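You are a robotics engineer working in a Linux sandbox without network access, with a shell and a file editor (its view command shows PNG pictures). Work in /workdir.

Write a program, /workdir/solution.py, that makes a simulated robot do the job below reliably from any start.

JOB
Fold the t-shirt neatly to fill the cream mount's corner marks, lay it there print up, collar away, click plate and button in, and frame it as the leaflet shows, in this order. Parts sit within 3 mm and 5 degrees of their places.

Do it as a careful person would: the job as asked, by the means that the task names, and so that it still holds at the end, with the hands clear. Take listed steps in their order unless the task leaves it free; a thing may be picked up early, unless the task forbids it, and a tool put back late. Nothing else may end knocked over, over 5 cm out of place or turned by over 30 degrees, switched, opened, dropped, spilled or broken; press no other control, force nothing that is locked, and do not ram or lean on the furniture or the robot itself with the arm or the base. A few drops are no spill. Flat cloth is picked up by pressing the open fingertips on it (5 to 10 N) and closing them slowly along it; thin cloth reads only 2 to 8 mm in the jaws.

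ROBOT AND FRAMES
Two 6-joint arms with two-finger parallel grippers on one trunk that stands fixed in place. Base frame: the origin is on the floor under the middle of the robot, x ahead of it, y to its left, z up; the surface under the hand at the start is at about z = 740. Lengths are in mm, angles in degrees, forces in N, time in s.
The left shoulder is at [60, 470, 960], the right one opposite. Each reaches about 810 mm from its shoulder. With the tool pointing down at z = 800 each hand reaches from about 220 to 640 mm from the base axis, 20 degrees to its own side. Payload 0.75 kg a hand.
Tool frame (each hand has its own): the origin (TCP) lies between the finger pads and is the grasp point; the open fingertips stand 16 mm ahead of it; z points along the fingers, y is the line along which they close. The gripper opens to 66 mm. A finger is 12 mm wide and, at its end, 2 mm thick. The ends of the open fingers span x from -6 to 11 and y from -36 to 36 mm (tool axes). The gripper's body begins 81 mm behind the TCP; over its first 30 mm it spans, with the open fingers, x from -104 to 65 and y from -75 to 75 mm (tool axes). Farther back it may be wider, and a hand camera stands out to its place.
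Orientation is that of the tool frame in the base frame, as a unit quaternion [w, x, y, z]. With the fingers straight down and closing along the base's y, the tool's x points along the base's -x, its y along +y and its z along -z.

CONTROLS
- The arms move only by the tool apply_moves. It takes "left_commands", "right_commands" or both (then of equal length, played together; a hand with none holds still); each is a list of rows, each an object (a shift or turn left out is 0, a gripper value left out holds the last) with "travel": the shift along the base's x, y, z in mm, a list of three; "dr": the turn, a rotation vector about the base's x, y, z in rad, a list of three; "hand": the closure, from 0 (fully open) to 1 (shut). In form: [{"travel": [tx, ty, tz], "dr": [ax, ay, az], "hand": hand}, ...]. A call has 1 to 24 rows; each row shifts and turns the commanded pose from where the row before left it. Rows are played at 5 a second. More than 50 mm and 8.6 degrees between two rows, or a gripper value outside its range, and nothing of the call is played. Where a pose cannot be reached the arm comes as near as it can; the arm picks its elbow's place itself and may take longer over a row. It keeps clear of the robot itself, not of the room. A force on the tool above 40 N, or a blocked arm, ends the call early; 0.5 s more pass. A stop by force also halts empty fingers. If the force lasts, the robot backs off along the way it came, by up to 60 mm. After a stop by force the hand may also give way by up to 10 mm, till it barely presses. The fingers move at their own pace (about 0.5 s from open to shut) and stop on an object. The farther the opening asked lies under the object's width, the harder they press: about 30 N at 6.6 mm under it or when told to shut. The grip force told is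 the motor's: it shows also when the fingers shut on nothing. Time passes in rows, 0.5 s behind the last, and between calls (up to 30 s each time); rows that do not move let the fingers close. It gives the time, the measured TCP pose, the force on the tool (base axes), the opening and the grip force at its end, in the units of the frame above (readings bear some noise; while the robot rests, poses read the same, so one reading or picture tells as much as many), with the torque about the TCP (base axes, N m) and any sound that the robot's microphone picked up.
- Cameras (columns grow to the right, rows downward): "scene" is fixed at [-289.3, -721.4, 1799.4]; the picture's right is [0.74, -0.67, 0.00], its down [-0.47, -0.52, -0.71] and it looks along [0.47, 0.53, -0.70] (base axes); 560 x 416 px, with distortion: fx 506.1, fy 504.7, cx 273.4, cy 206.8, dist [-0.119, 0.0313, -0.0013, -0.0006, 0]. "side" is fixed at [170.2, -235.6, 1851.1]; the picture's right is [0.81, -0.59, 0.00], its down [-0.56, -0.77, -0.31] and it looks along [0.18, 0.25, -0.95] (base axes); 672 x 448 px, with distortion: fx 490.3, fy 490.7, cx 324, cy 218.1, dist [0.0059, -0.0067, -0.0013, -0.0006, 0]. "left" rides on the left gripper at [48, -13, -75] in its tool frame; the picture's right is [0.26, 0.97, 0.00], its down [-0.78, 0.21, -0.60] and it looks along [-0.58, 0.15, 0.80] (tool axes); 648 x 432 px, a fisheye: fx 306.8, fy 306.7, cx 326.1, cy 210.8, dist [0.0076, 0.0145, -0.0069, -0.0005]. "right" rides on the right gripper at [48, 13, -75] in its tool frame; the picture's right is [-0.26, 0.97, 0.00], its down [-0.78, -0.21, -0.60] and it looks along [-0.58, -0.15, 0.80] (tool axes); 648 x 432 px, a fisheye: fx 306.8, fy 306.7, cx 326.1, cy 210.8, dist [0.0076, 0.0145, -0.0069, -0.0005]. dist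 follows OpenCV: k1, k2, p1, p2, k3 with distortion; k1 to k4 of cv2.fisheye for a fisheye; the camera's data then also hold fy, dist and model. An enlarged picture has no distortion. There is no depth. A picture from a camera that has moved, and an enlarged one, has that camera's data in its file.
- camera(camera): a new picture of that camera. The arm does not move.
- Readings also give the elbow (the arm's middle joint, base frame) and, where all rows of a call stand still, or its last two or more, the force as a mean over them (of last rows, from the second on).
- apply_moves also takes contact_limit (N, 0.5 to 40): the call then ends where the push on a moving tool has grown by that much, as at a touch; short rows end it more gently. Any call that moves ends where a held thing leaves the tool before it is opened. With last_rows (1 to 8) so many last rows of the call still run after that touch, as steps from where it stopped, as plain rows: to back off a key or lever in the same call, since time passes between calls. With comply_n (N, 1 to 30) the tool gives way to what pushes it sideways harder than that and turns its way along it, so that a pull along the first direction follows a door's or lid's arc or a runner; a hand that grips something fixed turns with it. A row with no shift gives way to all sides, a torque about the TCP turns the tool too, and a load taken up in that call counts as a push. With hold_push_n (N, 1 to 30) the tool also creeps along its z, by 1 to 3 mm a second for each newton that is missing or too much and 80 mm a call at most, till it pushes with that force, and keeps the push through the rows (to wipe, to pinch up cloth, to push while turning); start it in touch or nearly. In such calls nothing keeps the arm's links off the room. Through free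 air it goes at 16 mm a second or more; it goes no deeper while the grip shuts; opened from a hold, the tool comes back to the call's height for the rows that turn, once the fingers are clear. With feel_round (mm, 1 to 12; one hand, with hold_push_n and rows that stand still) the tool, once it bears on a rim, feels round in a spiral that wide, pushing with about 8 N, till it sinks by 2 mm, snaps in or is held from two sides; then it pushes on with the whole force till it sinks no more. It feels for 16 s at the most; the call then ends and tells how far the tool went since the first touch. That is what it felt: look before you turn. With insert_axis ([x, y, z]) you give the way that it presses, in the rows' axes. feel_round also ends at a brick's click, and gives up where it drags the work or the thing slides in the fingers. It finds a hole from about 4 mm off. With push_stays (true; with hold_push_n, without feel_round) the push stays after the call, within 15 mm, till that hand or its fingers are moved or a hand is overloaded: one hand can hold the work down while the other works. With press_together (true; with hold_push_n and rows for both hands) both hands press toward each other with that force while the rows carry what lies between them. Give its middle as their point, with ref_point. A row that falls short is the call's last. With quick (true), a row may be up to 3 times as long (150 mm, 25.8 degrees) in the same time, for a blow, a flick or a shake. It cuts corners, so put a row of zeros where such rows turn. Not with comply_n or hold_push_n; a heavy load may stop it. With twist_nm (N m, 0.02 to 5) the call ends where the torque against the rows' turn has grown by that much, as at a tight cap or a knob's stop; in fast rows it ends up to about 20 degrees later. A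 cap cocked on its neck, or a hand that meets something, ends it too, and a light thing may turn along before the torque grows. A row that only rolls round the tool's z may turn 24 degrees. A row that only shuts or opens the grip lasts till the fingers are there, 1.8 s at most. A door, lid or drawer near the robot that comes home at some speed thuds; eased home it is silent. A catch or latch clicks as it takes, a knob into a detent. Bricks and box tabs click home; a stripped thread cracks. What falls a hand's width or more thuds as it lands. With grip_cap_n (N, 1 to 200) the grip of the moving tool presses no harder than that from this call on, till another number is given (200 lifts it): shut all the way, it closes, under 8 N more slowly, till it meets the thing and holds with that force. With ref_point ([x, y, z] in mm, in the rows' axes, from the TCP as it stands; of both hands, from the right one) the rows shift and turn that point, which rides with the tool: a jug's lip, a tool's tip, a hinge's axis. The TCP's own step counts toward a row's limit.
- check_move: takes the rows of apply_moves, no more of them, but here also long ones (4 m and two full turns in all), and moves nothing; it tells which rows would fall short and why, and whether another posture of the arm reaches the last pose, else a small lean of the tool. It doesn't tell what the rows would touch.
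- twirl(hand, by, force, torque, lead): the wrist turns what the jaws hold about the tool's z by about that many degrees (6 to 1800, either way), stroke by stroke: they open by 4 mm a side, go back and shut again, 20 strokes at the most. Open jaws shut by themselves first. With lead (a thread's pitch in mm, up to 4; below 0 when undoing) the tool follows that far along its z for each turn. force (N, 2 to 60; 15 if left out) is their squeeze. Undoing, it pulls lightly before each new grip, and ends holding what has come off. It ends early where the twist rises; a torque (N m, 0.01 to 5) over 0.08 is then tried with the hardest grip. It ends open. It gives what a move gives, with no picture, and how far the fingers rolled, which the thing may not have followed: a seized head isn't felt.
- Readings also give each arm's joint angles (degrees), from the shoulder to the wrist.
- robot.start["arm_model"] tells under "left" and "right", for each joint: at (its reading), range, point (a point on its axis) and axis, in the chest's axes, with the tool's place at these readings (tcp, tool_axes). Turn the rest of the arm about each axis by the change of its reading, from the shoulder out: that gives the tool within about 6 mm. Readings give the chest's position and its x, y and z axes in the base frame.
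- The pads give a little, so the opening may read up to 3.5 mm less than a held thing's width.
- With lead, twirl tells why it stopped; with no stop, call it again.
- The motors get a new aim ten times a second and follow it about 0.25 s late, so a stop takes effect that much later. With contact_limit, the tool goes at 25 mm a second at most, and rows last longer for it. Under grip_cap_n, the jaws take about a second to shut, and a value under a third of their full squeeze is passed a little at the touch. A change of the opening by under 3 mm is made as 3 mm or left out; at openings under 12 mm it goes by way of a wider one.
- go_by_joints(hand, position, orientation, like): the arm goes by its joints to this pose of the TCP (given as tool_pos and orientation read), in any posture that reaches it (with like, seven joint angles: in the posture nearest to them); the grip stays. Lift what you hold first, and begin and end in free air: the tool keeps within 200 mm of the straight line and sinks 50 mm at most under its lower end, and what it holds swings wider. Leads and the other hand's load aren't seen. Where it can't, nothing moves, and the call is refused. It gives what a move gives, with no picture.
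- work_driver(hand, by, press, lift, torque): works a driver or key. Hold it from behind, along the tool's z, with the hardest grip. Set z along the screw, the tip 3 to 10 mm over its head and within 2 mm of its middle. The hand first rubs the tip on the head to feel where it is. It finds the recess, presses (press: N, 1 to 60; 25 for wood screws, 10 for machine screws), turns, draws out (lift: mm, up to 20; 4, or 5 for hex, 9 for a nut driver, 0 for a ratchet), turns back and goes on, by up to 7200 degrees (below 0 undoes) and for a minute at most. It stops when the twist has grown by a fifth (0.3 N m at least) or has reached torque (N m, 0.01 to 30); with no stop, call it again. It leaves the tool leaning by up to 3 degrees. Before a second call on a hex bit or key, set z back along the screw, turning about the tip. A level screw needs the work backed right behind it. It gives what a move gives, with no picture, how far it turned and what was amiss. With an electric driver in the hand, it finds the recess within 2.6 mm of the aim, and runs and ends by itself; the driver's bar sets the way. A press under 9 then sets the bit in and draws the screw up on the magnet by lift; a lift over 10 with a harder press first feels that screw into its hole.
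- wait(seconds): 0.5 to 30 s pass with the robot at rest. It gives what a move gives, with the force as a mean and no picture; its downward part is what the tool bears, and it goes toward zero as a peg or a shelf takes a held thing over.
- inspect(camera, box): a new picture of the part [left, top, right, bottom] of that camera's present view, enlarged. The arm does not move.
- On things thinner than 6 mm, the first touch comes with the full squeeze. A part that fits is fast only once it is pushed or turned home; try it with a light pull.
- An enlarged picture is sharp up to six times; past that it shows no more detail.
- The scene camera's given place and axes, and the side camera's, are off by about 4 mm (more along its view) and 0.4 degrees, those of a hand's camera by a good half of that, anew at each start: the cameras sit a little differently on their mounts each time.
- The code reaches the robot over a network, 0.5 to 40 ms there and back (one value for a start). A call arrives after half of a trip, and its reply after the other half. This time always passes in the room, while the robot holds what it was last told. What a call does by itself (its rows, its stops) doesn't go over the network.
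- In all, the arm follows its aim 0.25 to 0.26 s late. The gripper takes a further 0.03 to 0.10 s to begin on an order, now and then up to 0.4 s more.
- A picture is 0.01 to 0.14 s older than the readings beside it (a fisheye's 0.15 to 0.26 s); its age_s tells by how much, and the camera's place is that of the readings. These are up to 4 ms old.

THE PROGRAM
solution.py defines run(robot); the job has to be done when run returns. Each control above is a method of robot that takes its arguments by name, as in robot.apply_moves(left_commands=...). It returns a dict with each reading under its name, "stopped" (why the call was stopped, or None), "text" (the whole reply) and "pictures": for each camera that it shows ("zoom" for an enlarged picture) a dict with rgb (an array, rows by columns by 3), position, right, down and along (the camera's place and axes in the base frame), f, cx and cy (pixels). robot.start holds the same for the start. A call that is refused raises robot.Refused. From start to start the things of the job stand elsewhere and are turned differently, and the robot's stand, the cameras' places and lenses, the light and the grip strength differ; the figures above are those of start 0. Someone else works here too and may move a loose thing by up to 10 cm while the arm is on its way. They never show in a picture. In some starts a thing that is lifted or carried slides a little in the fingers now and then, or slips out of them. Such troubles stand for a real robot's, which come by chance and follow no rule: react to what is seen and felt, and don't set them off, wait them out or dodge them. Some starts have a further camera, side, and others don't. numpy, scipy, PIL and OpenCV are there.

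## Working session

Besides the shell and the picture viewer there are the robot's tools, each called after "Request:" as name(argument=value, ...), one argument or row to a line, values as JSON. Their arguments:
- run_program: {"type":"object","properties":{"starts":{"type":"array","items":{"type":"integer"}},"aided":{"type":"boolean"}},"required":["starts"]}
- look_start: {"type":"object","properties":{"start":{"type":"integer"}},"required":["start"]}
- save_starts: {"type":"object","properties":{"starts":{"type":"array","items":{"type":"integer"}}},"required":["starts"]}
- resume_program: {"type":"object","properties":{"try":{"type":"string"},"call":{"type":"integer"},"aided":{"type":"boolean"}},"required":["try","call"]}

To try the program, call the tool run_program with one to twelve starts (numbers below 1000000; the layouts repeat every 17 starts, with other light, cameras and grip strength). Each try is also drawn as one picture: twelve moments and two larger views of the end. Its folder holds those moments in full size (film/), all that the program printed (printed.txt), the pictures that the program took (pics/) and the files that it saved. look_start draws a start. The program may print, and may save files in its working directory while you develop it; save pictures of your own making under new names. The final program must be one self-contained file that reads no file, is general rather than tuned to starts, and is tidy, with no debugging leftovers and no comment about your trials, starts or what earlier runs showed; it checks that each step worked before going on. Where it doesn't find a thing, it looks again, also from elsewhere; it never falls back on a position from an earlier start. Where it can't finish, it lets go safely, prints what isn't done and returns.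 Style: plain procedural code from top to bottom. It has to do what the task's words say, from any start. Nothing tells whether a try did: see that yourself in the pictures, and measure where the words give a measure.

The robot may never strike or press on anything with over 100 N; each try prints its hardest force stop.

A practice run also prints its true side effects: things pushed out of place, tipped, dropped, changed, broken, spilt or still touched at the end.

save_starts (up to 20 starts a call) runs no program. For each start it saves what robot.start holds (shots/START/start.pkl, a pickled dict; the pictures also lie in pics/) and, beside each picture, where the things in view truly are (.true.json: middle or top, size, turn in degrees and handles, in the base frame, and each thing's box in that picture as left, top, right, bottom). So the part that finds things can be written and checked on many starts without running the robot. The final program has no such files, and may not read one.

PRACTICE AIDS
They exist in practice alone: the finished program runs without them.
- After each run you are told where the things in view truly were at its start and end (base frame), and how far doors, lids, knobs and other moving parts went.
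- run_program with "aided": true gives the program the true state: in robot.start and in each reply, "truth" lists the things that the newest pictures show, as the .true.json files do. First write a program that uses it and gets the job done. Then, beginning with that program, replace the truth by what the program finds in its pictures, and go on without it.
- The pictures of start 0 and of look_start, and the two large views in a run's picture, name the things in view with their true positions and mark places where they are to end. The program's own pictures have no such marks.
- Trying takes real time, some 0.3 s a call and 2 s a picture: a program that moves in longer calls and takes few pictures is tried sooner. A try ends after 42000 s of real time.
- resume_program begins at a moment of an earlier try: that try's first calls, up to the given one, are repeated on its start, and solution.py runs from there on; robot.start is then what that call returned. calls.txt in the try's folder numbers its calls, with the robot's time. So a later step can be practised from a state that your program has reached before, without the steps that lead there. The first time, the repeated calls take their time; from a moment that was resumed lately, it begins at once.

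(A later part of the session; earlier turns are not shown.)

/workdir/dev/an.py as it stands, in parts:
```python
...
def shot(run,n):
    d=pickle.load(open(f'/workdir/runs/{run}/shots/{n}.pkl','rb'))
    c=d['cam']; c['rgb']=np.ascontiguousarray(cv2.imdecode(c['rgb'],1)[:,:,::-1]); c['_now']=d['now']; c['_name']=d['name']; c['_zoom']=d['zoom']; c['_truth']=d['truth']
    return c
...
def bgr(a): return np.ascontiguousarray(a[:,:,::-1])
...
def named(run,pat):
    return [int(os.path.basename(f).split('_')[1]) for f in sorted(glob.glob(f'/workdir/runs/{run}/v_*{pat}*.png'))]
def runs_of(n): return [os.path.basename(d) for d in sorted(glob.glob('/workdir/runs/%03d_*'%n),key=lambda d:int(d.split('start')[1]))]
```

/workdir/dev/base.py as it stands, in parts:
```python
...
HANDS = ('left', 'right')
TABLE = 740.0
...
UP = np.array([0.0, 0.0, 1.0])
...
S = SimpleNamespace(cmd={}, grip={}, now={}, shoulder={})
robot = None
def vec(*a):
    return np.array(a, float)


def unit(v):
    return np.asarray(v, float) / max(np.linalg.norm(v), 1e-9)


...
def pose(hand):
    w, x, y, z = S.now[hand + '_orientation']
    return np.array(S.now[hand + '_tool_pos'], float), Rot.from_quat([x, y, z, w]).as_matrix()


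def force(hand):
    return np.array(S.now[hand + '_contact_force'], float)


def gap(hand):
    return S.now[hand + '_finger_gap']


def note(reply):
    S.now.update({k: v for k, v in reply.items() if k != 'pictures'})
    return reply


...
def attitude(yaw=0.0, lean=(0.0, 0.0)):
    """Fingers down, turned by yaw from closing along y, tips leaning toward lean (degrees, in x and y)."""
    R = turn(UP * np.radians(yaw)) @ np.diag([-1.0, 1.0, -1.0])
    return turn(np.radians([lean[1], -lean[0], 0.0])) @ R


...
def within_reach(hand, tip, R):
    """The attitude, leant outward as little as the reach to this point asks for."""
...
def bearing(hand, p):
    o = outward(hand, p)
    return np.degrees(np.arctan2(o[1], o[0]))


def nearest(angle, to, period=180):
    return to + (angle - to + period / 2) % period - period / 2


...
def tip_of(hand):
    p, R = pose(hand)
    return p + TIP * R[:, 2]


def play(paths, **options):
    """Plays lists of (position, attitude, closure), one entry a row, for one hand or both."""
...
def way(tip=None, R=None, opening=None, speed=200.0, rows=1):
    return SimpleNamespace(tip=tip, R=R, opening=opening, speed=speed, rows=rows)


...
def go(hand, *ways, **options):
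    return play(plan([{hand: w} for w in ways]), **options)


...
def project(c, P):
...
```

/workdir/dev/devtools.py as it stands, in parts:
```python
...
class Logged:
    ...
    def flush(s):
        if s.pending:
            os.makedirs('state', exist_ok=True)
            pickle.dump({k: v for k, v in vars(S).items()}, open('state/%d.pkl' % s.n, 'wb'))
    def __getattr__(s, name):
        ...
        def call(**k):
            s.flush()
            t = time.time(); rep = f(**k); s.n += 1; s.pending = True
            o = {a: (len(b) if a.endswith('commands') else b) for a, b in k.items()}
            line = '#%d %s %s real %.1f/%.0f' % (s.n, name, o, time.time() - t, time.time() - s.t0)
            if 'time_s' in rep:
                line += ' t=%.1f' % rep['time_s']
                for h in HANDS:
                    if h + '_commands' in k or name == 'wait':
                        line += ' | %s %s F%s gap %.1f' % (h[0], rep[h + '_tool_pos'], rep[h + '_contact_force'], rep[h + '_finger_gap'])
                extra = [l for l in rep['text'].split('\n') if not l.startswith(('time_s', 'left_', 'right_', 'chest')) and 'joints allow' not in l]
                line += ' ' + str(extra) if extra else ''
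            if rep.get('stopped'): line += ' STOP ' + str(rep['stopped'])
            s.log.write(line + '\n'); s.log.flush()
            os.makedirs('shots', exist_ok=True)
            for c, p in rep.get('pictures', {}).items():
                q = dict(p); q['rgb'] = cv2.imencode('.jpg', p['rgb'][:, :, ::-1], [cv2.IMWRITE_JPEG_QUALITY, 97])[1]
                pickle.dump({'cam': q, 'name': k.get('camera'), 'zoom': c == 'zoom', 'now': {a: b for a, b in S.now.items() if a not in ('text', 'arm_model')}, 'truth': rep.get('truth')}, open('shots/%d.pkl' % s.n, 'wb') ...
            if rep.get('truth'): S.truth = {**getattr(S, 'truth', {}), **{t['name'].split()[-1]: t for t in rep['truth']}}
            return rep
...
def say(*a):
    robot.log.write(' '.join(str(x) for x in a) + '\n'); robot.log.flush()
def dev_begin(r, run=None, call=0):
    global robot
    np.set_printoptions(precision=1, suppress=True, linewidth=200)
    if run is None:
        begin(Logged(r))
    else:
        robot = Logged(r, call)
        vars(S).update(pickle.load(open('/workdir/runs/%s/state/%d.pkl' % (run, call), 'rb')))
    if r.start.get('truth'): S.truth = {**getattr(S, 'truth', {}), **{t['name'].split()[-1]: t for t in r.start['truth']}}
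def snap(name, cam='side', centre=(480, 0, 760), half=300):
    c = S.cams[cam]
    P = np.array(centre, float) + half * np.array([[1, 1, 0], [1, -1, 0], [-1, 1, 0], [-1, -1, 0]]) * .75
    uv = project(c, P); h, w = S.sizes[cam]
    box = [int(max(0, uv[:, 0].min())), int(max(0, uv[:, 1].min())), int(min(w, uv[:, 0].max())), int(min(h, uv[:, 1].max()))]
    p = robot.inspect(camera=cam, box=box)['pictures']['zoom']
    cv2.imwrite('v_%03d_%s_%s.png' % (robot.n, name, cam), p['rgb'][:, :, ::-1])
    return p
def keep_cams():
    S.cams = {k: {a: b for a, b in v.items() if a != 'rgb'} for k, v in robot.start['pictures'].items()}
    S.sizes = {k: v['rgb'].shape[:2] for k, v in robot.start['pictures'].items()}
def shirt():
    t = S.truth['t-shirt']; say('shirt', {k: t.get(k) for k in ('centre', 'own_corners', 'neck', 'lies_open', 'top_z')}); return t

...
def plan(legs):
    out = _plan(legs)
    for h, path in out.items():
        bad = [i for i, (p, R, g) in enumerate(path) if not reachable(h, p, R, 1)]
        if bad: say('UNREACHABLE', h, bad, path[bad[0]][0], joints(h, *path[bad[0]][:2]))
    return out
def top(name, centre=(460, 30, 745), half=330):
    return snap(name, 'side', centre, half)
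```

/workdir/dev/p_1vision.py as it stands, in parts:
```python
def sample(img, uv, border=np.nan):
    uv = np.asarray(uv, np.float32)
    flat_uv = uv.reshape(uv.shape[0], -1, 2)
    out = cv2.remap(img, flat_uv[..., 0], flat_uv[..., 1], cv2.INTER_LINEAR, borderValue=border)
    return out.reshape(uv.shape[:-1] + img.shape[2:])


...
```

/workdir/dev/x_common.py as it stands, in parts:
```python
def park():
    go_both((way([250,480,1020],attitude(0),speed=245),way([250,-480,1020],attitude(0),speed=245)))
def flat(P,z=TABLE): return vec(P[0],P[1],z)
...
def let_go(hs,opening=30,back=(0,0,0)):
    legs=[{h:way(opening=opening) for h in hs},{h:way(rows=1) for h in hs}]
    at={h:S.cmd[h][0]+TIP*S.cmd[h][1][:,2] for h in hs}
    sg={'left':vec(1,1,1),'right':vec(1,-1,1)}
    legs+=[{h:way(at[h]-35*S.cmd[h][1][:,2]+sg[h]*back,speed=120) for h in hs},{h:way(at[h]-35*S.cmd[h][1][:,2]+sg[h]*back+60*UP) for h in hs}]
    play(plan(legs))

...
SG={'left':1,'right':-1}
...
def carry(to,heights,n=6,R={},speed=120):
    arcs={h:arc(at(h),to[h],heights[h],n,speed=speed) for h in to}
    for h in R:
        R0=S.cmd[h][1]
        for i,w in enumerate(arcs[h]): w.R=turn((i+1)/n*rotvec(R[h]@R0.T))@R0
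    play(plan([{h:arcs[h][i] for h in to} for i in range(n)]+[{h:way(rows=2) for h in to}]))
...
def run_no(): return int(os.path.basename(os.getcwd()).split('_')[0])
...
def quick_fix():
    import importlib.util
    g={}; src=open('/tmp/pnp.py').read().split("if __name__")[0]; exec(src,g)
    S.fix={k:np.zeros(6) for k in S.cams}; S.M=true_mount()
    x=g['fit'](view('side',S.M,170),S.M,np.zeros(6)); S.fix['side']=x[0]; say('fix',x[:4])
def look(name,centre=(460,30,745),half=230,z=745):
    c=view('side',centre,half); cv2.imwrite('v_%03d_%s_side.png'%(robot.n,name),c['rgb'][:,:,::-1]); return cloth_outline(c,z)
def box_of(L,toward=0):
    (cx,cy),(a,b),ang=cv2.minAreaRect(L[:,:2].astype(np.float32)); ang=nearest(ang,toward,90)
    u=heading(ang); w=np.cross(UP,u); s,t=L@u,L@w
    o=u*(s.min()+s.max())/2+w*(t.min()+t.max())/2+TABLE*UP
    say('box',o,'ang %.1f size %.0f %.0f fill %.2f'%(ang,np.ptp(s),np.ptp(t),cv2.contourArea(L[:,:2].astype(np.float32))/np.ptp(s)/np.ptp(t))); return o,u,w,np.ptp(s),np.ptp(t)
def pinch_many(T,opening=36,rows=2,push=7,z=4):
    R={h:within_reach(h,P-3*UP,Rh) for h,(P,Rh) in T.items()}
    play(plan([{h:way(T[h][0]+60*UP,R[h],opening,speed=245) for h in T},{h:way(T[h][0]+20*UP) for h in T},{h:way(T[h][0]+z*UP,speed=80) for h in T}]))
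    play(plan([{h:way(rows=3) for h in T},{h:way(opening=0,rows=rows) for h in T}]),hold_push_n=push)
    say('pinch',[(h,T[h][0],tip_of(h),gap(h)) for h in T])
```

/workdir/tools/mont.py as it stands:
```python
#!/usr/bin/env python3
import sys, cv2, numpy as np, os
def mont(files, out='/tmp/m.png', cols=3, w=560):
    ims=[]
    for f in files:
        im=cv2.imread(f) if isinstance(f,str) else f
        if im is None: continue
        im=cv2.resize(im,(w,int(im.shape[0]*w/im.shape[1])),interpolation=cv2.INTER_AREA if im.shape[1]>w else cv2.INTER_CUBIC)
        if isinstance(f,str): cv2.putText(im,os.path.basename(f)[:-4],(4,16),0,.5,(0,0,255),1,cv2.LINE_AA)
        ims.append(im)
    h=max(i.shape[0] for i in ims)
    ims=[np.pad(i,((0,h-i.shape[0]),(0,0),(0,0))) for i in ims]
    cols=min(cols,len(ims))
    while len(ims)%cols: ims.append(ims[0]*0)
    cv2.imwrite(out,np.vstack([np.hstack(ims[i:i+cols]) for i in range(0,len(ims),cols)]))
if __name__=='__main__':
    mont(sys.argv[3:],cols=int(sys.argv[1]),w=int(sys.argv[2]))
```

Request:
resume_program(
  try="011_start188",
  call=29,
  aided=true,
)

```text
start 188: the program ran to its end; ended at 97 s after 10 calls; force stops 0; side effects: none; picture: runs/013_start188/film.png
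truly, at the start (base frame, mm): yellow baby t-shirt middle [513.0, 73.0, 763.0], its own corners (two of the hem, then the upper outer ends) [[569.0, 24.0, 775.0], [417.0, 22.0, 742.0], [499.0, 168.0, 741.0], [588.0, 41.0, 767.0]], the middle of its top edge [579.0, 28.0, 742.0], 25% lying open; open box frame middle [546.0, 376.0, 764.0], turned -80.0 degrees; keepsake plate middle [593.0, -114.0, 748.0], turned -100.0 degrees; keepsake button middle [363.0, -365.0, 748.0], turned 170.0 degrees; peg holder middle [333.0, -253.0, 744.0], turned -90.0 degrees
truly, at the end (base frame, mm): yellow baby t-shirt middle [473.0, 22.0, 748.0], its own corners (two of the hem, then the upper outer ends) [[306.0, 7.0, 758.0], [302.0, 31.0, 756.0], [528.0, 45.0, 776.0], [538.0, -6.0, 755.0]], the middle of its top edge [624.0, 22.0, 742.0], 47% lying open; open box frame middle [546.0, 376.0, 764.0], turned -80.0 degrees; keepsake plate middle [421.0, -448.0, 748.0], turned 178.0 degrees; keepsake button middle [363.0, -365.0, 748.0], turned 170.0 degrees; peg holder middle [333.0, -253.0, 744.0], turned -90.0 degrees
```

Request:
resume_program(
  try="011_start188",
  call=29,
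  aided=true,
)

```text
start 188: the program ran to its end; ended at 104 s after 10 calls; force stops 0; side effects: none; picture: runs/014_start188/film.png
truly, at the start (base frame, mm): yellow baby t-shirt middle [513.0, 73.0, 763.0], its own corners (two of the hem, then the upper outer ends) [[569.0, 24.0, 775.0], [417.0, 22.0, 742.0], [499.0, 168.0, 741.0], [588.0, 41.0, 767.0]], the middle of its top edge [579.0, 28.0, 742.0], 25% lying open; open box frame middle [546.0, 376.0, 764.0], turned -80.0 degrees; keepsake plate middle [593.0, -114.0, 748.0], turned -100.0 degrees; keepsake button middle [363.0, -365.0, 748.0], turned 170.0 degrees; peg holder middle [333.0, -253.0, 744.0], turned -90.0 degrees
truly, at the end (base frame, mm): yellow baby t-shirt middle [462.0, 20.0, 748.0], its own corners (two of the hem, then the upper outer ends) [[294.0, 10.0, 751.0], [291.0, 34.0, 756.0], [531.0, 53.0, 774.0], [523.0, -15.0, 756.0]], the middle of its top edge [611.0, 10.0, 742.0], 46% lying open; open box frame middle [546.0, 376.0, 764.0], turned -80.0 degrees; keepsake plate middle [421.0, -448.0, 748.0], turned 178.0 degrees; keepsake button middle [363.0, -365.0, 748.0], turned 170.0 degrees; peg holder middle [333.0, -253.0, 744.0], turned -90.0 degrees
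```

```bash
cd /workdir; cat > tools/l <<'E'
#!/bin/bash
# tools/l RUN [start]: condensed log
for n in $(echo $1 | tr , ' '); do for d in /workdir/runs/$(printf %03d $n)_start${2:-*}; do echo "== $(basename $d)"; sed -E "s/apply_moves//; s/_commands//g; s/'//g; s/\{camera: (\w+), box[^}]*\}/\1/; s/array//g; s/ +/ /g; s/\(the readings are from after the stop\)//; s/; the commanded pose is now the measured one//g; s/ STOP .*/ STOP/" $d/log.txt | grep -v "${3:-^shirt}" | cut -c1-${W:-230}; tail -n 8 $d/printed.txt; done; done
E
chmod +x tools/l; tools/l 12,13,14; tools/v 12,13,14 strip,held,packet 4 450
```

```text
== 012_start188
#30 inspect side real 0.6/1
fix (([ 5.3, 9.4, 20.8, -0. , 0. , 0. ]), np.float64(0.15855991480250448), np.int64(96), 6)
#31 inspect side real 0.5/1
box [466.6 22.2 740. ] ang 0.9 size 350 145 fill 0.91
#32 {left: 13, right: 13} real 2.5/4 t=90.7 | l [54.1, 472.9, 1071.1] F[1.3, -0.7, -1.3] gap 36.3 | r [279.7, -215.4, 885.3] F[-5.5, -5.7, -0.9] gap 28.6 [left hand out of reach, approached as far as the arm can: row 7 (row 7: joi
UNREACHABLE left [0, 1, 2, 3, 4] [ 54.1 472.9 1071.1] [-30.6 -62.8 130.1 -0.2 125.4 -19.8]
#33 {left: 5, right: 5, hold_push_n: 7} real 2.1/6 t=92.4 | l [52.3, 472.8, 1067.5] F[0.7, -2.9, 5.2] gap 0.0 | r [284.3, -208.5, 877.2] F[2.0, 1.2, 3.4] gap 0.0
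pinch [(left, ([302.7, 80.2, 740. ]), ([ 49.3, 474.5, 1051.9]), 0.0), (right, ([304.6, -41.1, 740. ]), ([ 284.3, -207. , 861.3]), 0.0)]
UNREACHABLE left [0, 1] [ 62.9 465.4 1084. ] [-32.5 -59.7 126.9 -0.8 125.2 -22.1]
#34 {left: 24, right: 24} real 5.4/12 t=97.7 | l [558.0, 116.6, 847.6] F[-14.2, 9.6, 0.4] gap 0.0 | r [573.7, -52.0, 832.4] F[-13.7, -10.0, 2.2] gap 0.0
#35 {left: 5, right: 5} real 5.3/17 t=99.3 | l [596.2, 90.4, 765.6] F[7.9, -6.6, -0.2] gap 0.0 | r [596.9, -39.9, 770.3] F[5.1, 4.8, 2.5] gap 0.0
#36 inspect side real 0.7/18
#37 {left: 6, right: 6} real 17.7/35 t=102.1 | l [592.6, 107.5, 838.6] F[-1.0, 0.9, -5.6] gap 26.0 | r [589.7, -64.9, 835.3] F[-1.7, -1.1, -5.5] gap 26.0
#38 {left: 12, right: 12} real 3.0/39 t=105.1 | l [252.2, 477.9, 1033.8] F[5.4, -0.9, 4.3] gap 26.0 | r [253.1, -475.9, 1035.6] F[5.1, 0.3, 4.0] gap 26.0
#39 inspect side real 0.8/39
box [463. 22.5 740. ] ang 0.0 size 346 149 fill 0.88
#40 inspect scene real 0.7/40
== 013_start188
#30 inspect side real 0.9/1
fix (([ 5.7, 9.8, 20.8, -0. , 0. , 0. ]), np.float64(0.13174355138481558), np.int64(96), 6)
#31 inspect side real 0.6/2
box [466.1 22. 740. ] ang 0.8 size 349 146 fill 0.90
#32 {left: 13, right: 13} real 2.4/4 t=90.6 | l [63.0, 477.6, 1071.2] F[3.5, -0.8, 4.4] gap 36.3 | r [279.3, -219.6, 884.6] F[-5.6, -5.7, -1.1] gap 28.6 [left hand out of reach, approached as far as the arm can: row 7 (row 7: join
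UNREACHABLE left [0, 1, 2, 3, 4] [ 63. 477.6 1071.2] [ 31.7 -56.1 130.1 1.7 125.4 15.4]
#33 {left: 5, right: 5, hold_push_n: 7} real 1.9/6 t=92.3 | l [60.0, 476.8, 1066.1] F[1.9, 1.1, 4.9] gap 0.0 | r [284.2, -213.0, 875.5] F[0.0, -1.5, 2.2] gap 0.0
pinch [(left, ([302.7, 84.6, 740. ]), ([ 55.2, 474.3, 1051.1]), 0.0), (right, ([304.5, -45.1, 740. ]), ([ 283.8, -209.7, 859.9]), 0.0)]
UNREACHABLE left [0, 1] [ 70.5 469.5 1082.7] [ 23.9 -54.6 127.6 -1.7 126.9 5.9]
#34 {left: 24, right: 24} real 1.0/7 t=93.1 | l [63.9, 473.4, 1068.7] F[-4.7, 1.1, -7.0] gap 0.0 | r [284.9, -212.0, 886.5] F[-0.2, -1.1, -5.3] gap 0.0 [left hand out of reach, approached as far as the arm can: row 1 (row 1: joint
#35 inspect side real 0.6/8
UNREACHABLE left [0, 1, 2, 3, 4, 5] [ 63.9 473.4 1068.7] [ 28.4 -56. 130.8 0.4 125.5 11.4]
#36 {left: 6, right: 6} real 1.8/10 t=94.9 | l [68.8, 476.2, 1074.6] F[-2.4, -3.9, -7.5] gap 26.0 | r [288.7, -217.6, 903.4] F[-1.8, 0.8, -5.1] gap 26.0 [left hand out of reach, approached as far as the arm can: row 3 (row 3: join
#37 {left: 7, right: 7} real 2.4/12 t=96.8 | l [247.6, 481.7, 1035.2] F[-5.0, 0.8, -5.4] gap 26.0 | r [253.6, -474.1, 1040.3] F[-1.4, 0.6, -6.1] gap 26.0
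#38 inspect side real 0.7/13
box [464. 22.1 740. ] ang 0.8 size 347 144 fill 0.90
#39 inspect scene real 0.8/14
== 014_start188
#30 inspect side real 0.7/1
fix (([ 5.7, 9.8, 20.8, -0. , 0. , 0. ]), np.float64(0.13174355138481558), np.int64(96), 6)
#31 inspect side real 0.7/1
box [466.1 22. 740. ] ang 0.8 size 349 146 fill 0.90
#32 {right: 14} real 8.4/10 t=92.0 | r [298.9, 11.0, 760.6] F[-5.4, -10.1, 15.0] gap 36.9
#33 {right: 5, hold_push_n: 7} real 16.7/27 t=93.7 | r [300.8, 11.6, 761.5] F[-2.9, -9.5, 10.5] gap 0.0
pinch [(right, ([299.6, 19.7, 740. ]), ([301. , 11.2, 745.5]), 0.0)]
#34 {right: 19} real 18.8/46 t=98.0 | r [596.7, 18.2, 763.0] F[4.4, 4.3, 2.6] gap 0.0
#35 inspect side real 0.8/47
UNREACHABLE right [3] [596.1 -2.3 795.2] [ 41.5 59.5 59.8 -10. 7.2 -38.3]
#36 {right: 6} real 21.2/68 t=100.8 | r [587.3, -2.2, 825.5] F[11.4, 11.7, -6.1] gap 26.0
#37 {left: 13, right: 13} real 3.8/72 t=103.6 | l [-52.6, 801.2, 1261.2] F[2.6, -10.4, -14.2] gap 36.3 | r [301.2, -402.4, 1005.0] F[6.5, 2.7, 2.7] gap 26.0 [left hand out of reach, approached as far as the arm can: row 11 (row 11
#38 inspect side real 0.6/72
box [452.5 19.9 740. ] ang -2.0 size 349 147 fill 0.88
#39 inspect scene real 0.6/73
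```

View /tmp/m.png

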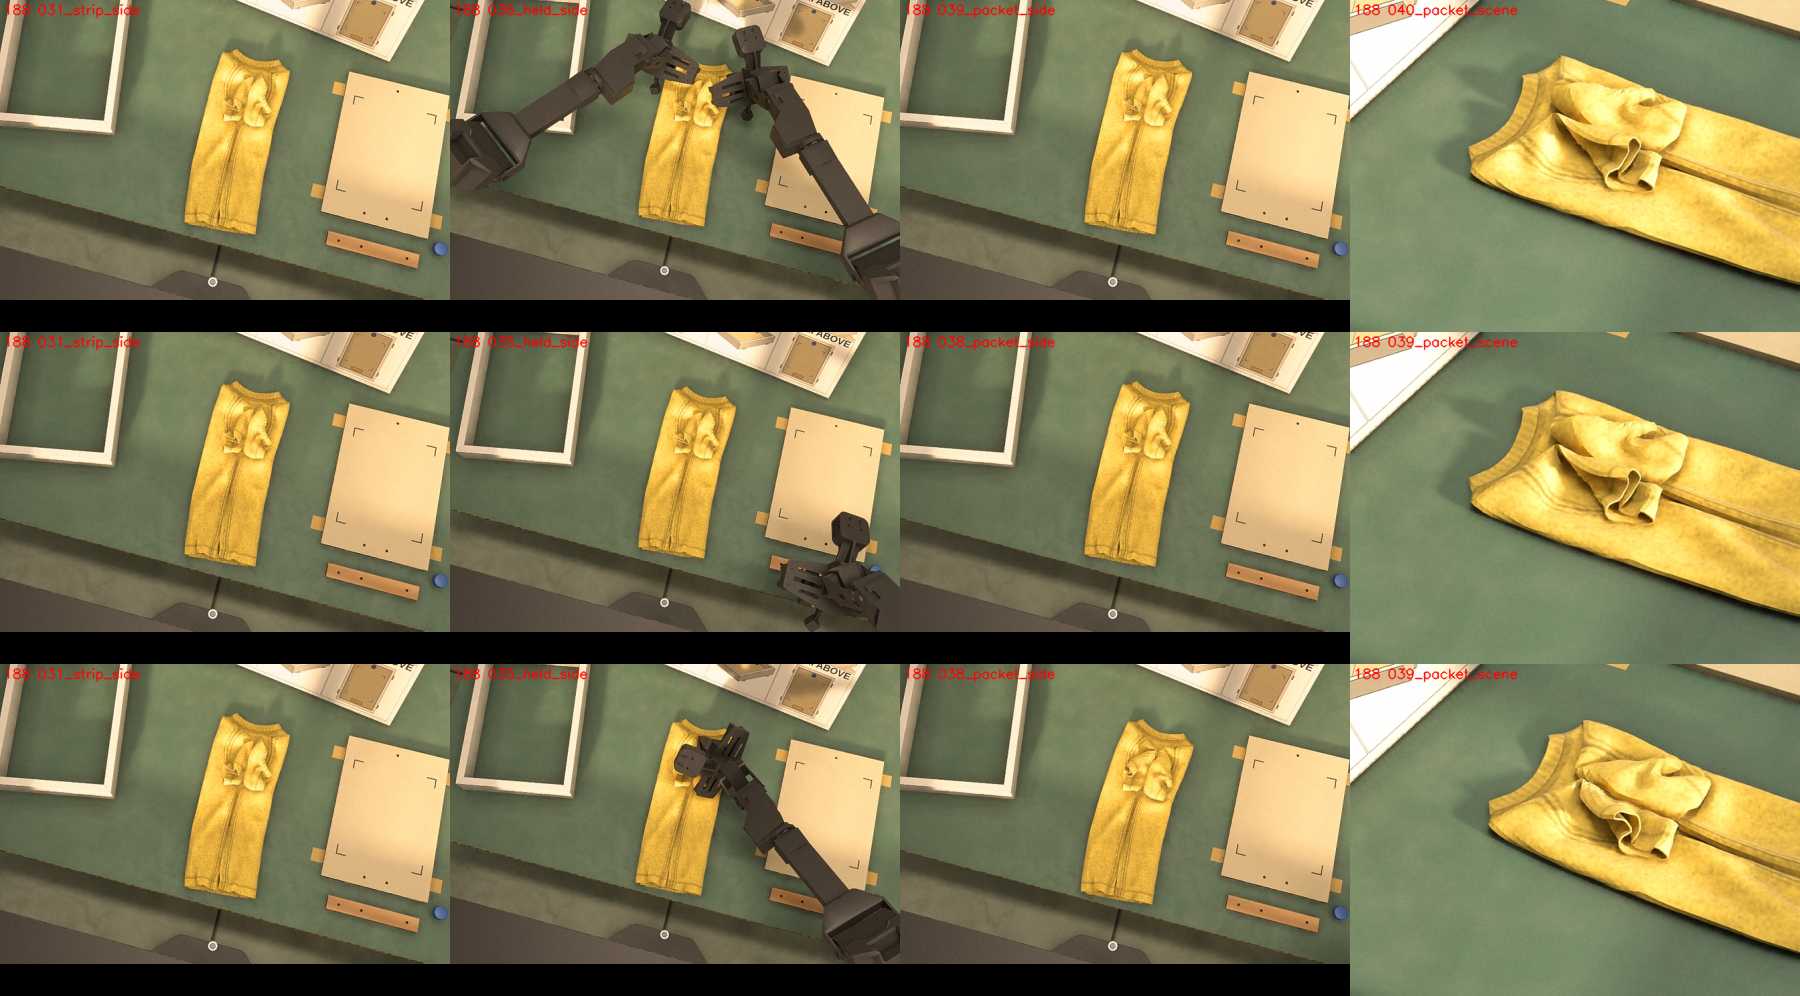

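```bash
cd /workdir; python3 - <<'E'
s=open('dev/devtools.py').read()
s=s.replace("pickle.dump({k: v for k, v in vars(S).items()}, open('state/%d.pkl' % s.n, 'wb'))","pickle.dump({**vars(S), **s.after}, open('state/%d.pkl' % s.n, 'wb'))")
s=s.replace("""            o = {a: (len(b)""","""            s.after = {'cmd': dict(S.cmd), 'grip': dict(S.grip)}
            if name == 'apply_moves' and (rep['stopped'] or 'out of reach' in rep['text'] or 'hold_push_n' in k):
                note(rep); s.after['cmd'].update({h: pose(h) for h in HANDS if h + '_commands' in k})
            o = {a: (len(b)""")
s=s.replace("def dev_begin(r, run=None, call=0):","def dev_begin(r, run=None, call=0, state=None):").replace("% (run, call), 'rb'","% (run, state or call), 'rb'")
s+='''
import atexit
def done(): robot.flush()
'''
open('dev/devtools.py','w').write(s)
E
cat >> dev/x_common.py <<'E'
def scoop_pose(h,E,out,tilt,opening,outside):
    """Fingertip middle and attitude with the outer finger on the table just outside the edge point E."""
    yaw=nearest(np.degrees(np.arctan2(out[1],out[0]))-90,bearing(h,E))
    R=within_reach(h,E,attitude(yaw,-tilt*out[:2])); y=R[:,1]*np.sign(R[:,1]@out)
    return R,y
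def scoop(T,tilt=25,opening=44,outside=10,slide=0,steps=2,press=4,z=TABLE):
    G={h:scoop_pose(h,E,out,tilt,opening,outside) for h,(E,out) in T.items()}
    def w(h,op,dist,dz,**k):
        (E,out),(R,y)=T[h],G[h]; return way(flat(E,z)+out*dist+y*(-op/2)+UP*dz,R,op,**k)
    legs=[{h:w(h,opening,outside,60,speed=245) for h in T},{h:w(h,opening,outside,15) for h in T},{h:w(h,opening,outside,-press,speed=60) for h in T},{h:way(rows=1) for h in T}]
    legs+=[{h:w(h,opening*(1-s),outside-s*(outside+slide),-press) for h in T} for s in np.arange(1,steps+1)/steps]
    play(plan(legs)); say('scoop',[(h,T[h][0],tip_of(h),gap(h),force(h)) for h in T])
E
cat > /tmp/e.py <<'E'
def run(r):
    dev_begin(r,'011_start188',29,28); quick_fix(); v=run_no()-15
    o,u,w,a,b=box_of(look('strip')); o=o-u*a/2
    def P(s,d,h,z=0): return o+u*s+w*d*SG[h]+UP*z
    if v==0:
        d=b/2-18
        scoop({h:(P(0,d,h),unit(-u+.5*SG[h]*w)) for h in HANDS},tilt=20,slide=10)
    elif v==1:
        d=b/2-12
        scoop({h:(P(14,b/2-3,h),w*SG[h]) for h in HANDS},tilt=20,slide=10)
    elif v==2:
        d=b/2-20
        pinch_many({h:(P(14,d,h),attitude(-SG[h]*20,(0,-SG[h]*3))) for h in HANDS},opening=30,rows=4)
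    hs=HANDS
    if v==3:
        hs=['right']; d=0; scoop({'right':(P(0,0,'right'),-u)},tilt=20,slide=10)
    carry({h:P(a-35,d,h,30) for h in hs},{h:115 for h in hs},8,speed=180)
    top('held'); let_go(hs,26,(8,8*(v<3),0))
    park(); box_of(look('packet',z=755)); snap('packet','scene',P(a*.75,0,'left'),170); shirt()
E
cat dev/x_common.py /tmp/e.py | tools/b
```

```text
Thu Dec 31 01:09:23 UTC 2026
```

Request:
resume_program(
  try="011_start188",
  call=29,
)

```text
start 188: the program ran to its end; ended at 103 s after 9 calls; force stops 1, the hardest at 41 N; side effects: none; picture: runs/015_start188/film.png
truly, at the start (base frame, mm): yellow baby t-shirt middle [513.0, 73.0, 763.0], its own corners (two of the hem, then the upper outer ends) [[569.0, 24.0, 775.0], [417.0, 22.0, 742.0], [499.0, 168.0, 741.0], [588.0, 41.0, 767.0]], the middle of its top edge [579.0, 28.0, 742.0], 25% lying open; open box frame middle [546.0, 376.0, 764.0], turned -80.0 degrees; keepsake plate middle [593.0, -114.0, 748.0], turned -100.0 degrees; keepsake button middle [363.0, -365.0, 748.0], turned 170.0 degrees; peg holder middle [333.0, -253.0, 744.0], turned -90.0 degrees
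truly, at the end (base frame, mm): yellow baby t-shirt middle [473.0, 22.0, 748.0], its own corners (two of the hem, then the upper outer ends) [[306.0, 7.0, 758.0], [302.0, 31.0, 756.0], [528.0, 45.0, 776.0], [538.0, -6.0, 755.0]], the middle of its top edge [624.0, 22.0, 742.0], 47% lying open; open box frame middle [546.0, 376.0, 764.0], turned -80.0 degrees; keepsake plate middle [421.0, -448.0, 748.0], turned 178.0 degrees; keepsake button middle [363.0, -365.0, 748.0], turned 170.0 degrees; peg holder middle [333.0, -253.0, 744.0], turned -90.0 degrees
```

Request:
resume_program(
  try="011_start188",
  call=29,
)

```text
start 188: the program ran to its end; ended at 103 s after 9 calls; force stops 1, the hardest at 60 N; side effects: none; picture: runs/016_start188/film.png
truly, at the start (base frame, mm): yellow baby t-shirt middle [513.0, 73.0, 763.0], its own corners (two of the hem, then the upper outer ends) [[569.0, 24.0, 775.0], [417.0, 22.0, 742.0], [499.0, 168.0, 741.0], [588.0, 41.0, 767.0]], the middle of its top edge [579.0, 28.0, 742.0], 25% lying open; open box frame middle [546.0, 376.0, 764.0], turned -80.0 degrees; keepsake plate middle [593.0, -114.0, 748.0], turned -100.0 degrees; keepsake button middle [363.0, -365.0, 748.0], turned 170.0 degrees; peg holder middle [333.0, -253.0, 744.0], turned -90.0 degrees
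truly, at the end (base frame, mm): yellow baby t-shirt middle [473.0, 23.0, 748.0], its own corners (two of the hem, then the upper outer ends) [[305.0, 9.0, 757.0], [298.0, 28.0, 752.0], [528.0, 45.0, 776.0], [538.0, -6.0, 755.0]], the middle of its top edge [624.0, 22.0, 742.0], 47% lying open; open box frame middle [546.0, 376.0, 764.0], turned -80.0 degrees; keepsake plate middle [421.0, -448.0, 748.0], turned 178.0 degrees; keepsake button middle [363.0, -365.0, 748.0], turned 170.0 degrees; peg holder middle [333.0, -253.0, 744.0], turned -90.0 degrees
```

Request:
resume_program(
  try="011_start188",
  call=29,
)

```text
start 188: the program ran to its end; ended at 109 s after 10 calls; force stops 1, the hardest at 41 N; side effects: none; picture: runs/017_start188/film.png
truly, at the start (base frame, mm): yellow baby t-shirt middle [513.0, 73.0, 763.0], its own corners (two of the hem, then the upper outer ends) [[569.0, 24.0, 775.0], [417.0, 22.0, 742.0], [499.0, 168.0, 741.0], [588.0, 41.0, 767.0]], the middle of its top edge [579.0, 28.0, 742.0], 25% lying open; open box frame middle [546.0, 376.0, 764.0], turned -80.0 degrees; keepsake plate middle [593.0, -114.0, 748.0], turned -100.0 degrees; keepsake button middle [363.0, -365.0, 748.0], turned 170.0 degrees; peg holder middle [333.0, -253.0, 744.0], turned -90.0 degrees
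truly, at the end (base frame, mm): yellow baby t-shirt middle [473.0, 19.0, 748.0], its own corners (two of the hem, then the upper outer ends) [[305.0, -8.0, 757.0], [300.0, 11.0, 751.0], [528.0, 44.0, 777.0], [540.0, -7.0, 755.0]], the middle of its top edge [624.0, 24.0, 742.0], 46% lying open; open box frame middle [546.0, 376.0, 764.0], turned -80.0 degrees; keepsake plate middle [421.0, -448.0, 748.0], turned 178.0 degrees; keepsake button middle [363.0, -365.0, 748.0], turned 170.0 degrees; peg holder middle [333.0, -253.0, 744.0], turned -90.0 degrees
```

Request:
resume_program(
  try="011_start188",
  call=29,
)

```text
start 188: the program ran to its end; ended at 103 s after 9 calls; force stops 1, the hardest at 43 N; side effects: none; picture: runs/018_start188/film.png
truly, at the start (base frame, mm): yellow baby t-shirt middle [513.0, 73.0, 763.0], its own corners (two of the hem, then the upper outer ends) [[569.0, 24.0, 775.0], [417.0, 22.0, 742.0], [499.0, 168.0, 741.0], [588.0, 41.0, 767.0]], the middle of its top edge [579.0, 28.0, 742.0], 25% lying open; open box frame middle [546.0, 376.0, 764.0], turned -80.0 degrees; keepsake plate middle [593.0, -114.0, 748.0], turned -100.0 degrees; keepsake button middle [363.0, -365.0, 748.0], turned 170.0 degrees; peg holder middle [333.0, -253.0, 744.0], turned -90.0 degrees
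truly, at the end (base frame, mm): yellow baby t-shirt middle [468.0, 17.0, 748.0], its own corners (two of the hem, then the upper outer ends) [[298.0, 9.0, 751.0], [299.0, 33.0, 755.0], [517.0, 27.0, 776.0], [529.0, -18.0, 755.0]], the middle of its top edge [619.0, 9.0, 742.0], 46% lying open; open box frame middle [546.0, 376.0, 764.0], turned -80.0 degrees; keepsake plate middle [421.0, -448.0, 748.0], turned 178.0 degrees; keepsake button middle [363.0, -365.0, 748.0], turned 170.0 degrees; peg holder middle [333.0, -253.0, 744.0], turned -90.0 degrees
```

```bash
cd /workdir; tools/l 15,16,17,18 '*' '^shirt\|inspect\|^fix'; tools/v 15,16,17,18 held,packet 6 330
```

```text
== 015_start188
box [466.1 22. 740. ] ang 0.8 size 349 146 fill 0.90
#32 {left: 22, right: 22} real 4.3/6 t=92.4 | l [306.0, 128.2, 803.3] F[5.3, -6.8, -4.1] gap 44.2 | r [310.6, -94.3, 801.1] F[5.3, 8.0, -4.7] gap 45.2 [stops so far: 1, the hardest at 41 N, stopped in row 17 (left hand): the force
scoop [(left, ([290.8, 74.5, 740. ]), ([310.6, 127.9, 788. ]), 44.2, ([ 5.3, -6.8, -4.1])), (right, ([292.3, -35.3, 740. ]), ([315.2, -93.9, 785.8]), 45.2, ([ 5.3, 8. , -4.7]))]
#33 {left: 18, right: 18} real 4.8/11 t=96.6 | l [615.9, 114.7, 785.6] F[-3.6, 13.3, 3.6] gap 0.0 | r [632.2, -90.2, 779.3] F[14.4, -4.8, -0.3] gap 0.0 [stops so far: 1, the hardest at 41 N]
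#35 {left: 6, right: 6} real 2.7/15 t=98.9 | l [597.0, 110.8, 855.1] F[-6.4, 10.8, -5.0] gap 26.0 | r [613.2, -96.2, 849.0] F[3.2, -10.0, -5.4] gap 26.0 [stops so far: 1, the hardest at 41 N]
#36 {left: 14, right: 14} real 3.6/18 t=102.5 | l [249.2, 474.3, 1047.5] F[3.6, -1.8, 2.4] gap 26.0 | r [249.4, -473.7, 1047.5] F[5.6, 2.7, 4.6] gap 26.0 [stops so far: 1, the hardest at 41 N]
box [463.5 22.1 740. ] ang 0.8 size 346 144 fill 0.91
== 016_start188
box [466.1 22. 740. ] ang 0.8 size 349 146 fill 0.90
#32 {left: 18, right: 18} real 11.2/14 t=92.4 | l [299.5, 98.0, 759.4] F[-1.2, 6.6, 9.1] gap 23.8 | r [302.6, -55.7, 764.3] F[-0.9, 2.6, 0.2] gap 45.1 [stops so far: 1, the hardest at 60 N, stopped in row 17 (right hand): the forc
scoop [(left, ([304.6, 89.7, 740. ]), ([299.1, 93. , 744.2]), 23.8, ([-1.2, 6.6, 9.1])), (right, ([306.5, -50.1, 740. ]), ([302.2, -50.5, 749.2]), 45.1, ([-0.9, 2.6, 0.2]))]
#33 {left: 18, right: 18} real 10.1/24 t=96.6 | l [600.0, 80.8, 784.1] F[-0.6, -0.3, 2.4] gap 0.0 | r [600.8, -42.7, 779.0] F[7.2, 5.1, 1.2] gap 0.0 [stops so far: 1, the hardest at 60 N]
#35 {left: 6, right: 6} real 8.1/33 t=99.4 | l [602.0, 105.7, 853.1] F[-1.9, 1.6, -5.4] gap 26.0 | r [598.4, -74.5, 843.7] F[-1.1, -1.0, -4.9] gap 26.0 [stops so far: 1, the hardest at 60 N]
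#36 {left: 12, right: 12} real 2.9/36 t=102.3 | l [254.2, 466.5, 1045.6] F[4.2, -0.6, 3.1] gap 26.0 | r [255.2, -475.8, 1042.5] F[5.2, 1.5, 4.6] gap 26.0 [stops so far: 1, the hardest at 60 N]
box [462.5 22.4 740. ] ang 0.6 size 348 144 fill 0.91
== 017_start188
box [466.1 22. 740. ] ang 0.8 size 349 146 fill 0.90
#32 {left: 13, right: 13} real 10.5/12 t=92.0 | l [313.8, 92.8, 759.4] F[3.0, -3.8, -0.1] gap 28.3 | r [315.5, -64.5, 759.5] F[0.9, 1.5, 1.5] gap 29.4 [stops so far: 1, the hardest at 41 N, stopped in row 13 (left hand): the force
#33 {left: 7, right: 7, hold_push_n: 7} real 49.1/61 t=99.2 | l [319.7, 99.7, 756.5] F[1.3, 4.9, 12.0] gap 0.0 | r [317.9, -60.4, 759.4] F[0.7, -0.5, 10.2] gap 0.0 [stops so far: 1, the hardest at 41 N]
pinch [(left, ([304.8, 72.7, 740. ]), ([319.6, 99.6, 740.5]), 0.0), (right, ([306.3, -33.1, 740. ]), ([317.5, -60.3, 743.4]), 0.0)]
#34 {left: 18, right: 18} real 13.5/75 t=103.3 | l [591.0, 70.6, 775.0] F[7.2, -5.0, 1.3] gap 0.0 | r [600.1, -41.1, 772.6] F[3.3, 1.7, 3.3] gap 0.0 [stops so far: 1, the hardest at 41 N]
#36 {left: 6, right: 6} real 18.3/94 t=106.1 | l [586.8, 88.2, 845.4] F[-0.7, 0.5, -6.4] gap 26.0 | r [585.4, -56.5, 836.5] F[-0.8, -0.7, -5.3] gap 26.0 [stops so far: 1, the hardest at 41 N]
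#37 {left: 12, right: 12} real 3.6/98 t=109.1 | l [246.6, 467.7, 1036.1] F[5.2, 0.2, 3.6] gap 26.0 | r [249.6, -476.8, 1031.5] F[4.8, 0.5, 3.8] gap 26.0 [stops so far: 1, the hardest at 41 N]
box [463.7 15.9 740. ] ang 3.3 size 350 151 fill 0.86
== 018_start188
box [466.1 22. 740. ] ang 0.8 size 349 146 fill 0.90
#32 {right: 19} real 11.4/13 t=92.9 | r [288.3, 7.1, 761.9] F[-1.0, -5.5, 1.2] gap 32.6 [stops so far: 1, the hardest at 43 N, stopped in row 19 (right hand): the force on the tool passed its limit at 43 N ] STOP
scoop [(right, ([291.6, 19.6, 740. ]), ([293.8, 6.4, 746.9]), 32.6, ([-1. , -5.5, 1.2]))]
#33 {right: 19} real 13.2/27 t=97.2 | r [586.7, 25.9, 779.2] F[1.5, 1.6, 4.2] gap 0.0 [stops so far: 1, the hardest at 43 N]
#35 {right: 6} real 14.6/42 t=99.2 | r [572.5, 7.7, 838.2] F[8.5, 10.7, -8.1] gap 26.0 [stops so far: 1, the hardest at 43 N]
#36 {left: 13, right: 13} real 3.3/45 t=102.3 | l [244.2, 478.5, 1025.0] F[-0.4, -1.7, 0.0] gap 16.3 | r [246.1, -474.0, 1039.3] F[0.6, 0.3, -3.7] gap 26.0 [stops so far: 1, the hardest at 43 N]
box [458.9 18. 740. ] ang -1.6 size 347 147 fill 0.88
```

View /tmp/m.png

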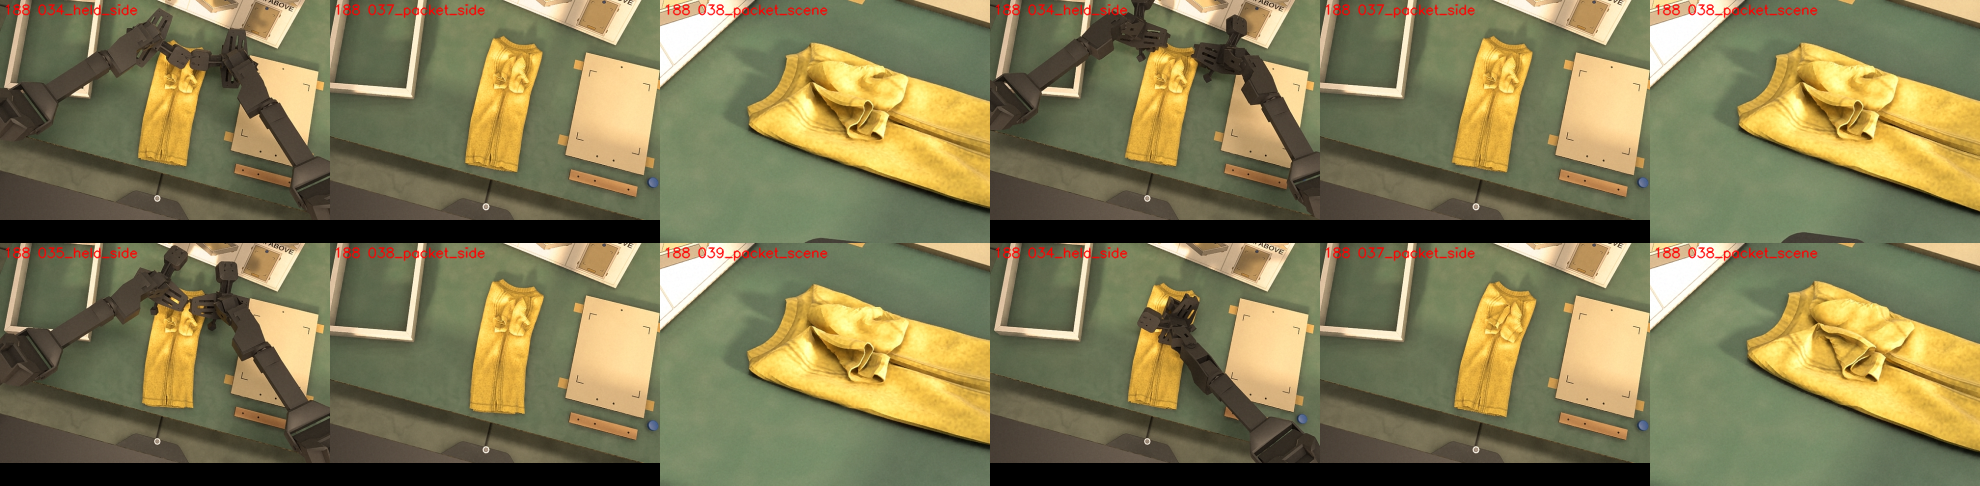

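```bash
cd /workdir; cat > /tmp/e.py <<'E'
def run(r):
    dev_begin(r); keep_cams(); park()
    P=vec(400,-100,1150)
    for name,R in (('yz',attitude(90,(0,90))),('xz',attitude(0,(0,90)))):
        for op in (66,0):
            go('right',way(P,R,op),way(rows=3)); snap(name,'side',P-[0,90,0],220)
E
cat dev/x_common.py /tmp/e.py | tools/b
```

```text
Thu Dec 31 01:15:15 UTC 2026
```

Request:
run_program(
  starts=[18],
)

```text
start 18: the program ran to its end; ended at 13 s after 9 calls; force stops 0; side effects: none; picture: runs/019_start18/film.png
truly, at the start (base frame, mm): yellow baby t-shirt middle [513.0, 73.0, 763.0], its own corners (two of the hem, then the upper outer ends) [[569.0, 24.0, 775.0], [417.0, 23.0, 742.0], [499.0, 169.0, 741.0], [588.0, 41.0, 767.0]], the middle of its top edge [579.0, 28.0, 742.0], 25% lying open; open box frame middle [546.0, 377.0, 764.0], turned -80.0 degrees; keepsake plate middle [593.0, -114.0, 748.0], turned -100.0 degrees; keepsake button middle [363.0, -364.0, 748.0], turned 170.0 degrees; peg holder middle [333.0, -252.0, 744.0], turned -90.0 degrees
truly, at the end (base frame, mm): yellow baby t-shirt middle [513.0, 73.0, 763.0], its own corners (two of the hem, then the upper outer ends) [[569.0, 24.0, 775.0], [417.0, 23.0, 742.0], [499.0, 169.0, 741.0], [588.0, 41.0, 767.0]], the middle of its top edge [579.0, 28.0, 742.0], 25% lying open; open box frame middle [546.0, 377.0, 764.0], turned -80.0 degrees; keepsake plate middle [593.0, -114.0, 748.0], turned -100.0 degrees; keepsake button middle [363.0, -364.0, 748.0], turned 170.0 degrees; peg holder middle [333.0, -252.0, 744.0], turned -90.0 degrees
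```

```bash
cd /workdir; cat > /tmp/g.py <<'E'
exec(open('/workdir/dev/an.py').read())
run=runs_of(19)[0]; ims=[]
for name,ax in (('yz',1),('xz',0)):
  for n in named(run,name):
    c=shot(run,n); S.now=c['_now']; p,R=pose('right')
    Z,A=np.meshgrid(np.arange(40,-300,-.7),np.arange(-160,160,.7),indexing='ij')
    im=bgr(sample(c['rgb'],project(c,p+Z[...,None]*R[:,2]+A[...,None]*R[:,ax]),0)); im=np.clip(im*1.6,0,255).astype(np.uint8)
    for z in range(0,-300,-50): cv2.line(im,(0,int((40-z)/.7)),(460,int((40-z)/.7)),(0,0,255),1); cv2.putText(im,str(z),(0,int((40-z)/.7)-2),0,.4,(0,255,255))
    for a in range(-150,151,50): cv2.line(im,(int((a+160)/.7),0),(int((a+160)/.7),490),(0,0,255),1); cv2.putText(im,str(a),(int((a+160)/.7),12),0,.4,(0,255,255))
    ims.append(im); print(name,R.round(2).tolist(),p)
mont(ims,cols=4,w=ims[0].shape[1])
E
python3 /tmp/g.py
```

```text
yz [[-0.02, -1.0, -0.0], [-0.0, -0.0, 1.0], [-1.0, 0.02, 0.0]] [ 401.3 -117.4 1147.4]
yz [[-0.02, -1.0, -0.01], [0.0, -0.01, 1.0], [-1.0, 0.02, 0.0]] [ 401.7 -116.9 1148.5]
xz [[-1.0, 0.02, 0.02], [0.02, 0.0, 1.0], [0.02, 1.0, -0.0]] [ 405.8 -115.7 1145.1]
xz [[-1.0, 0.02, 0.02], [0.02, 0.0, 1.0], [0.02, 1.0, -0.0]] [ 405.8 -115.7 1145. ]
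```

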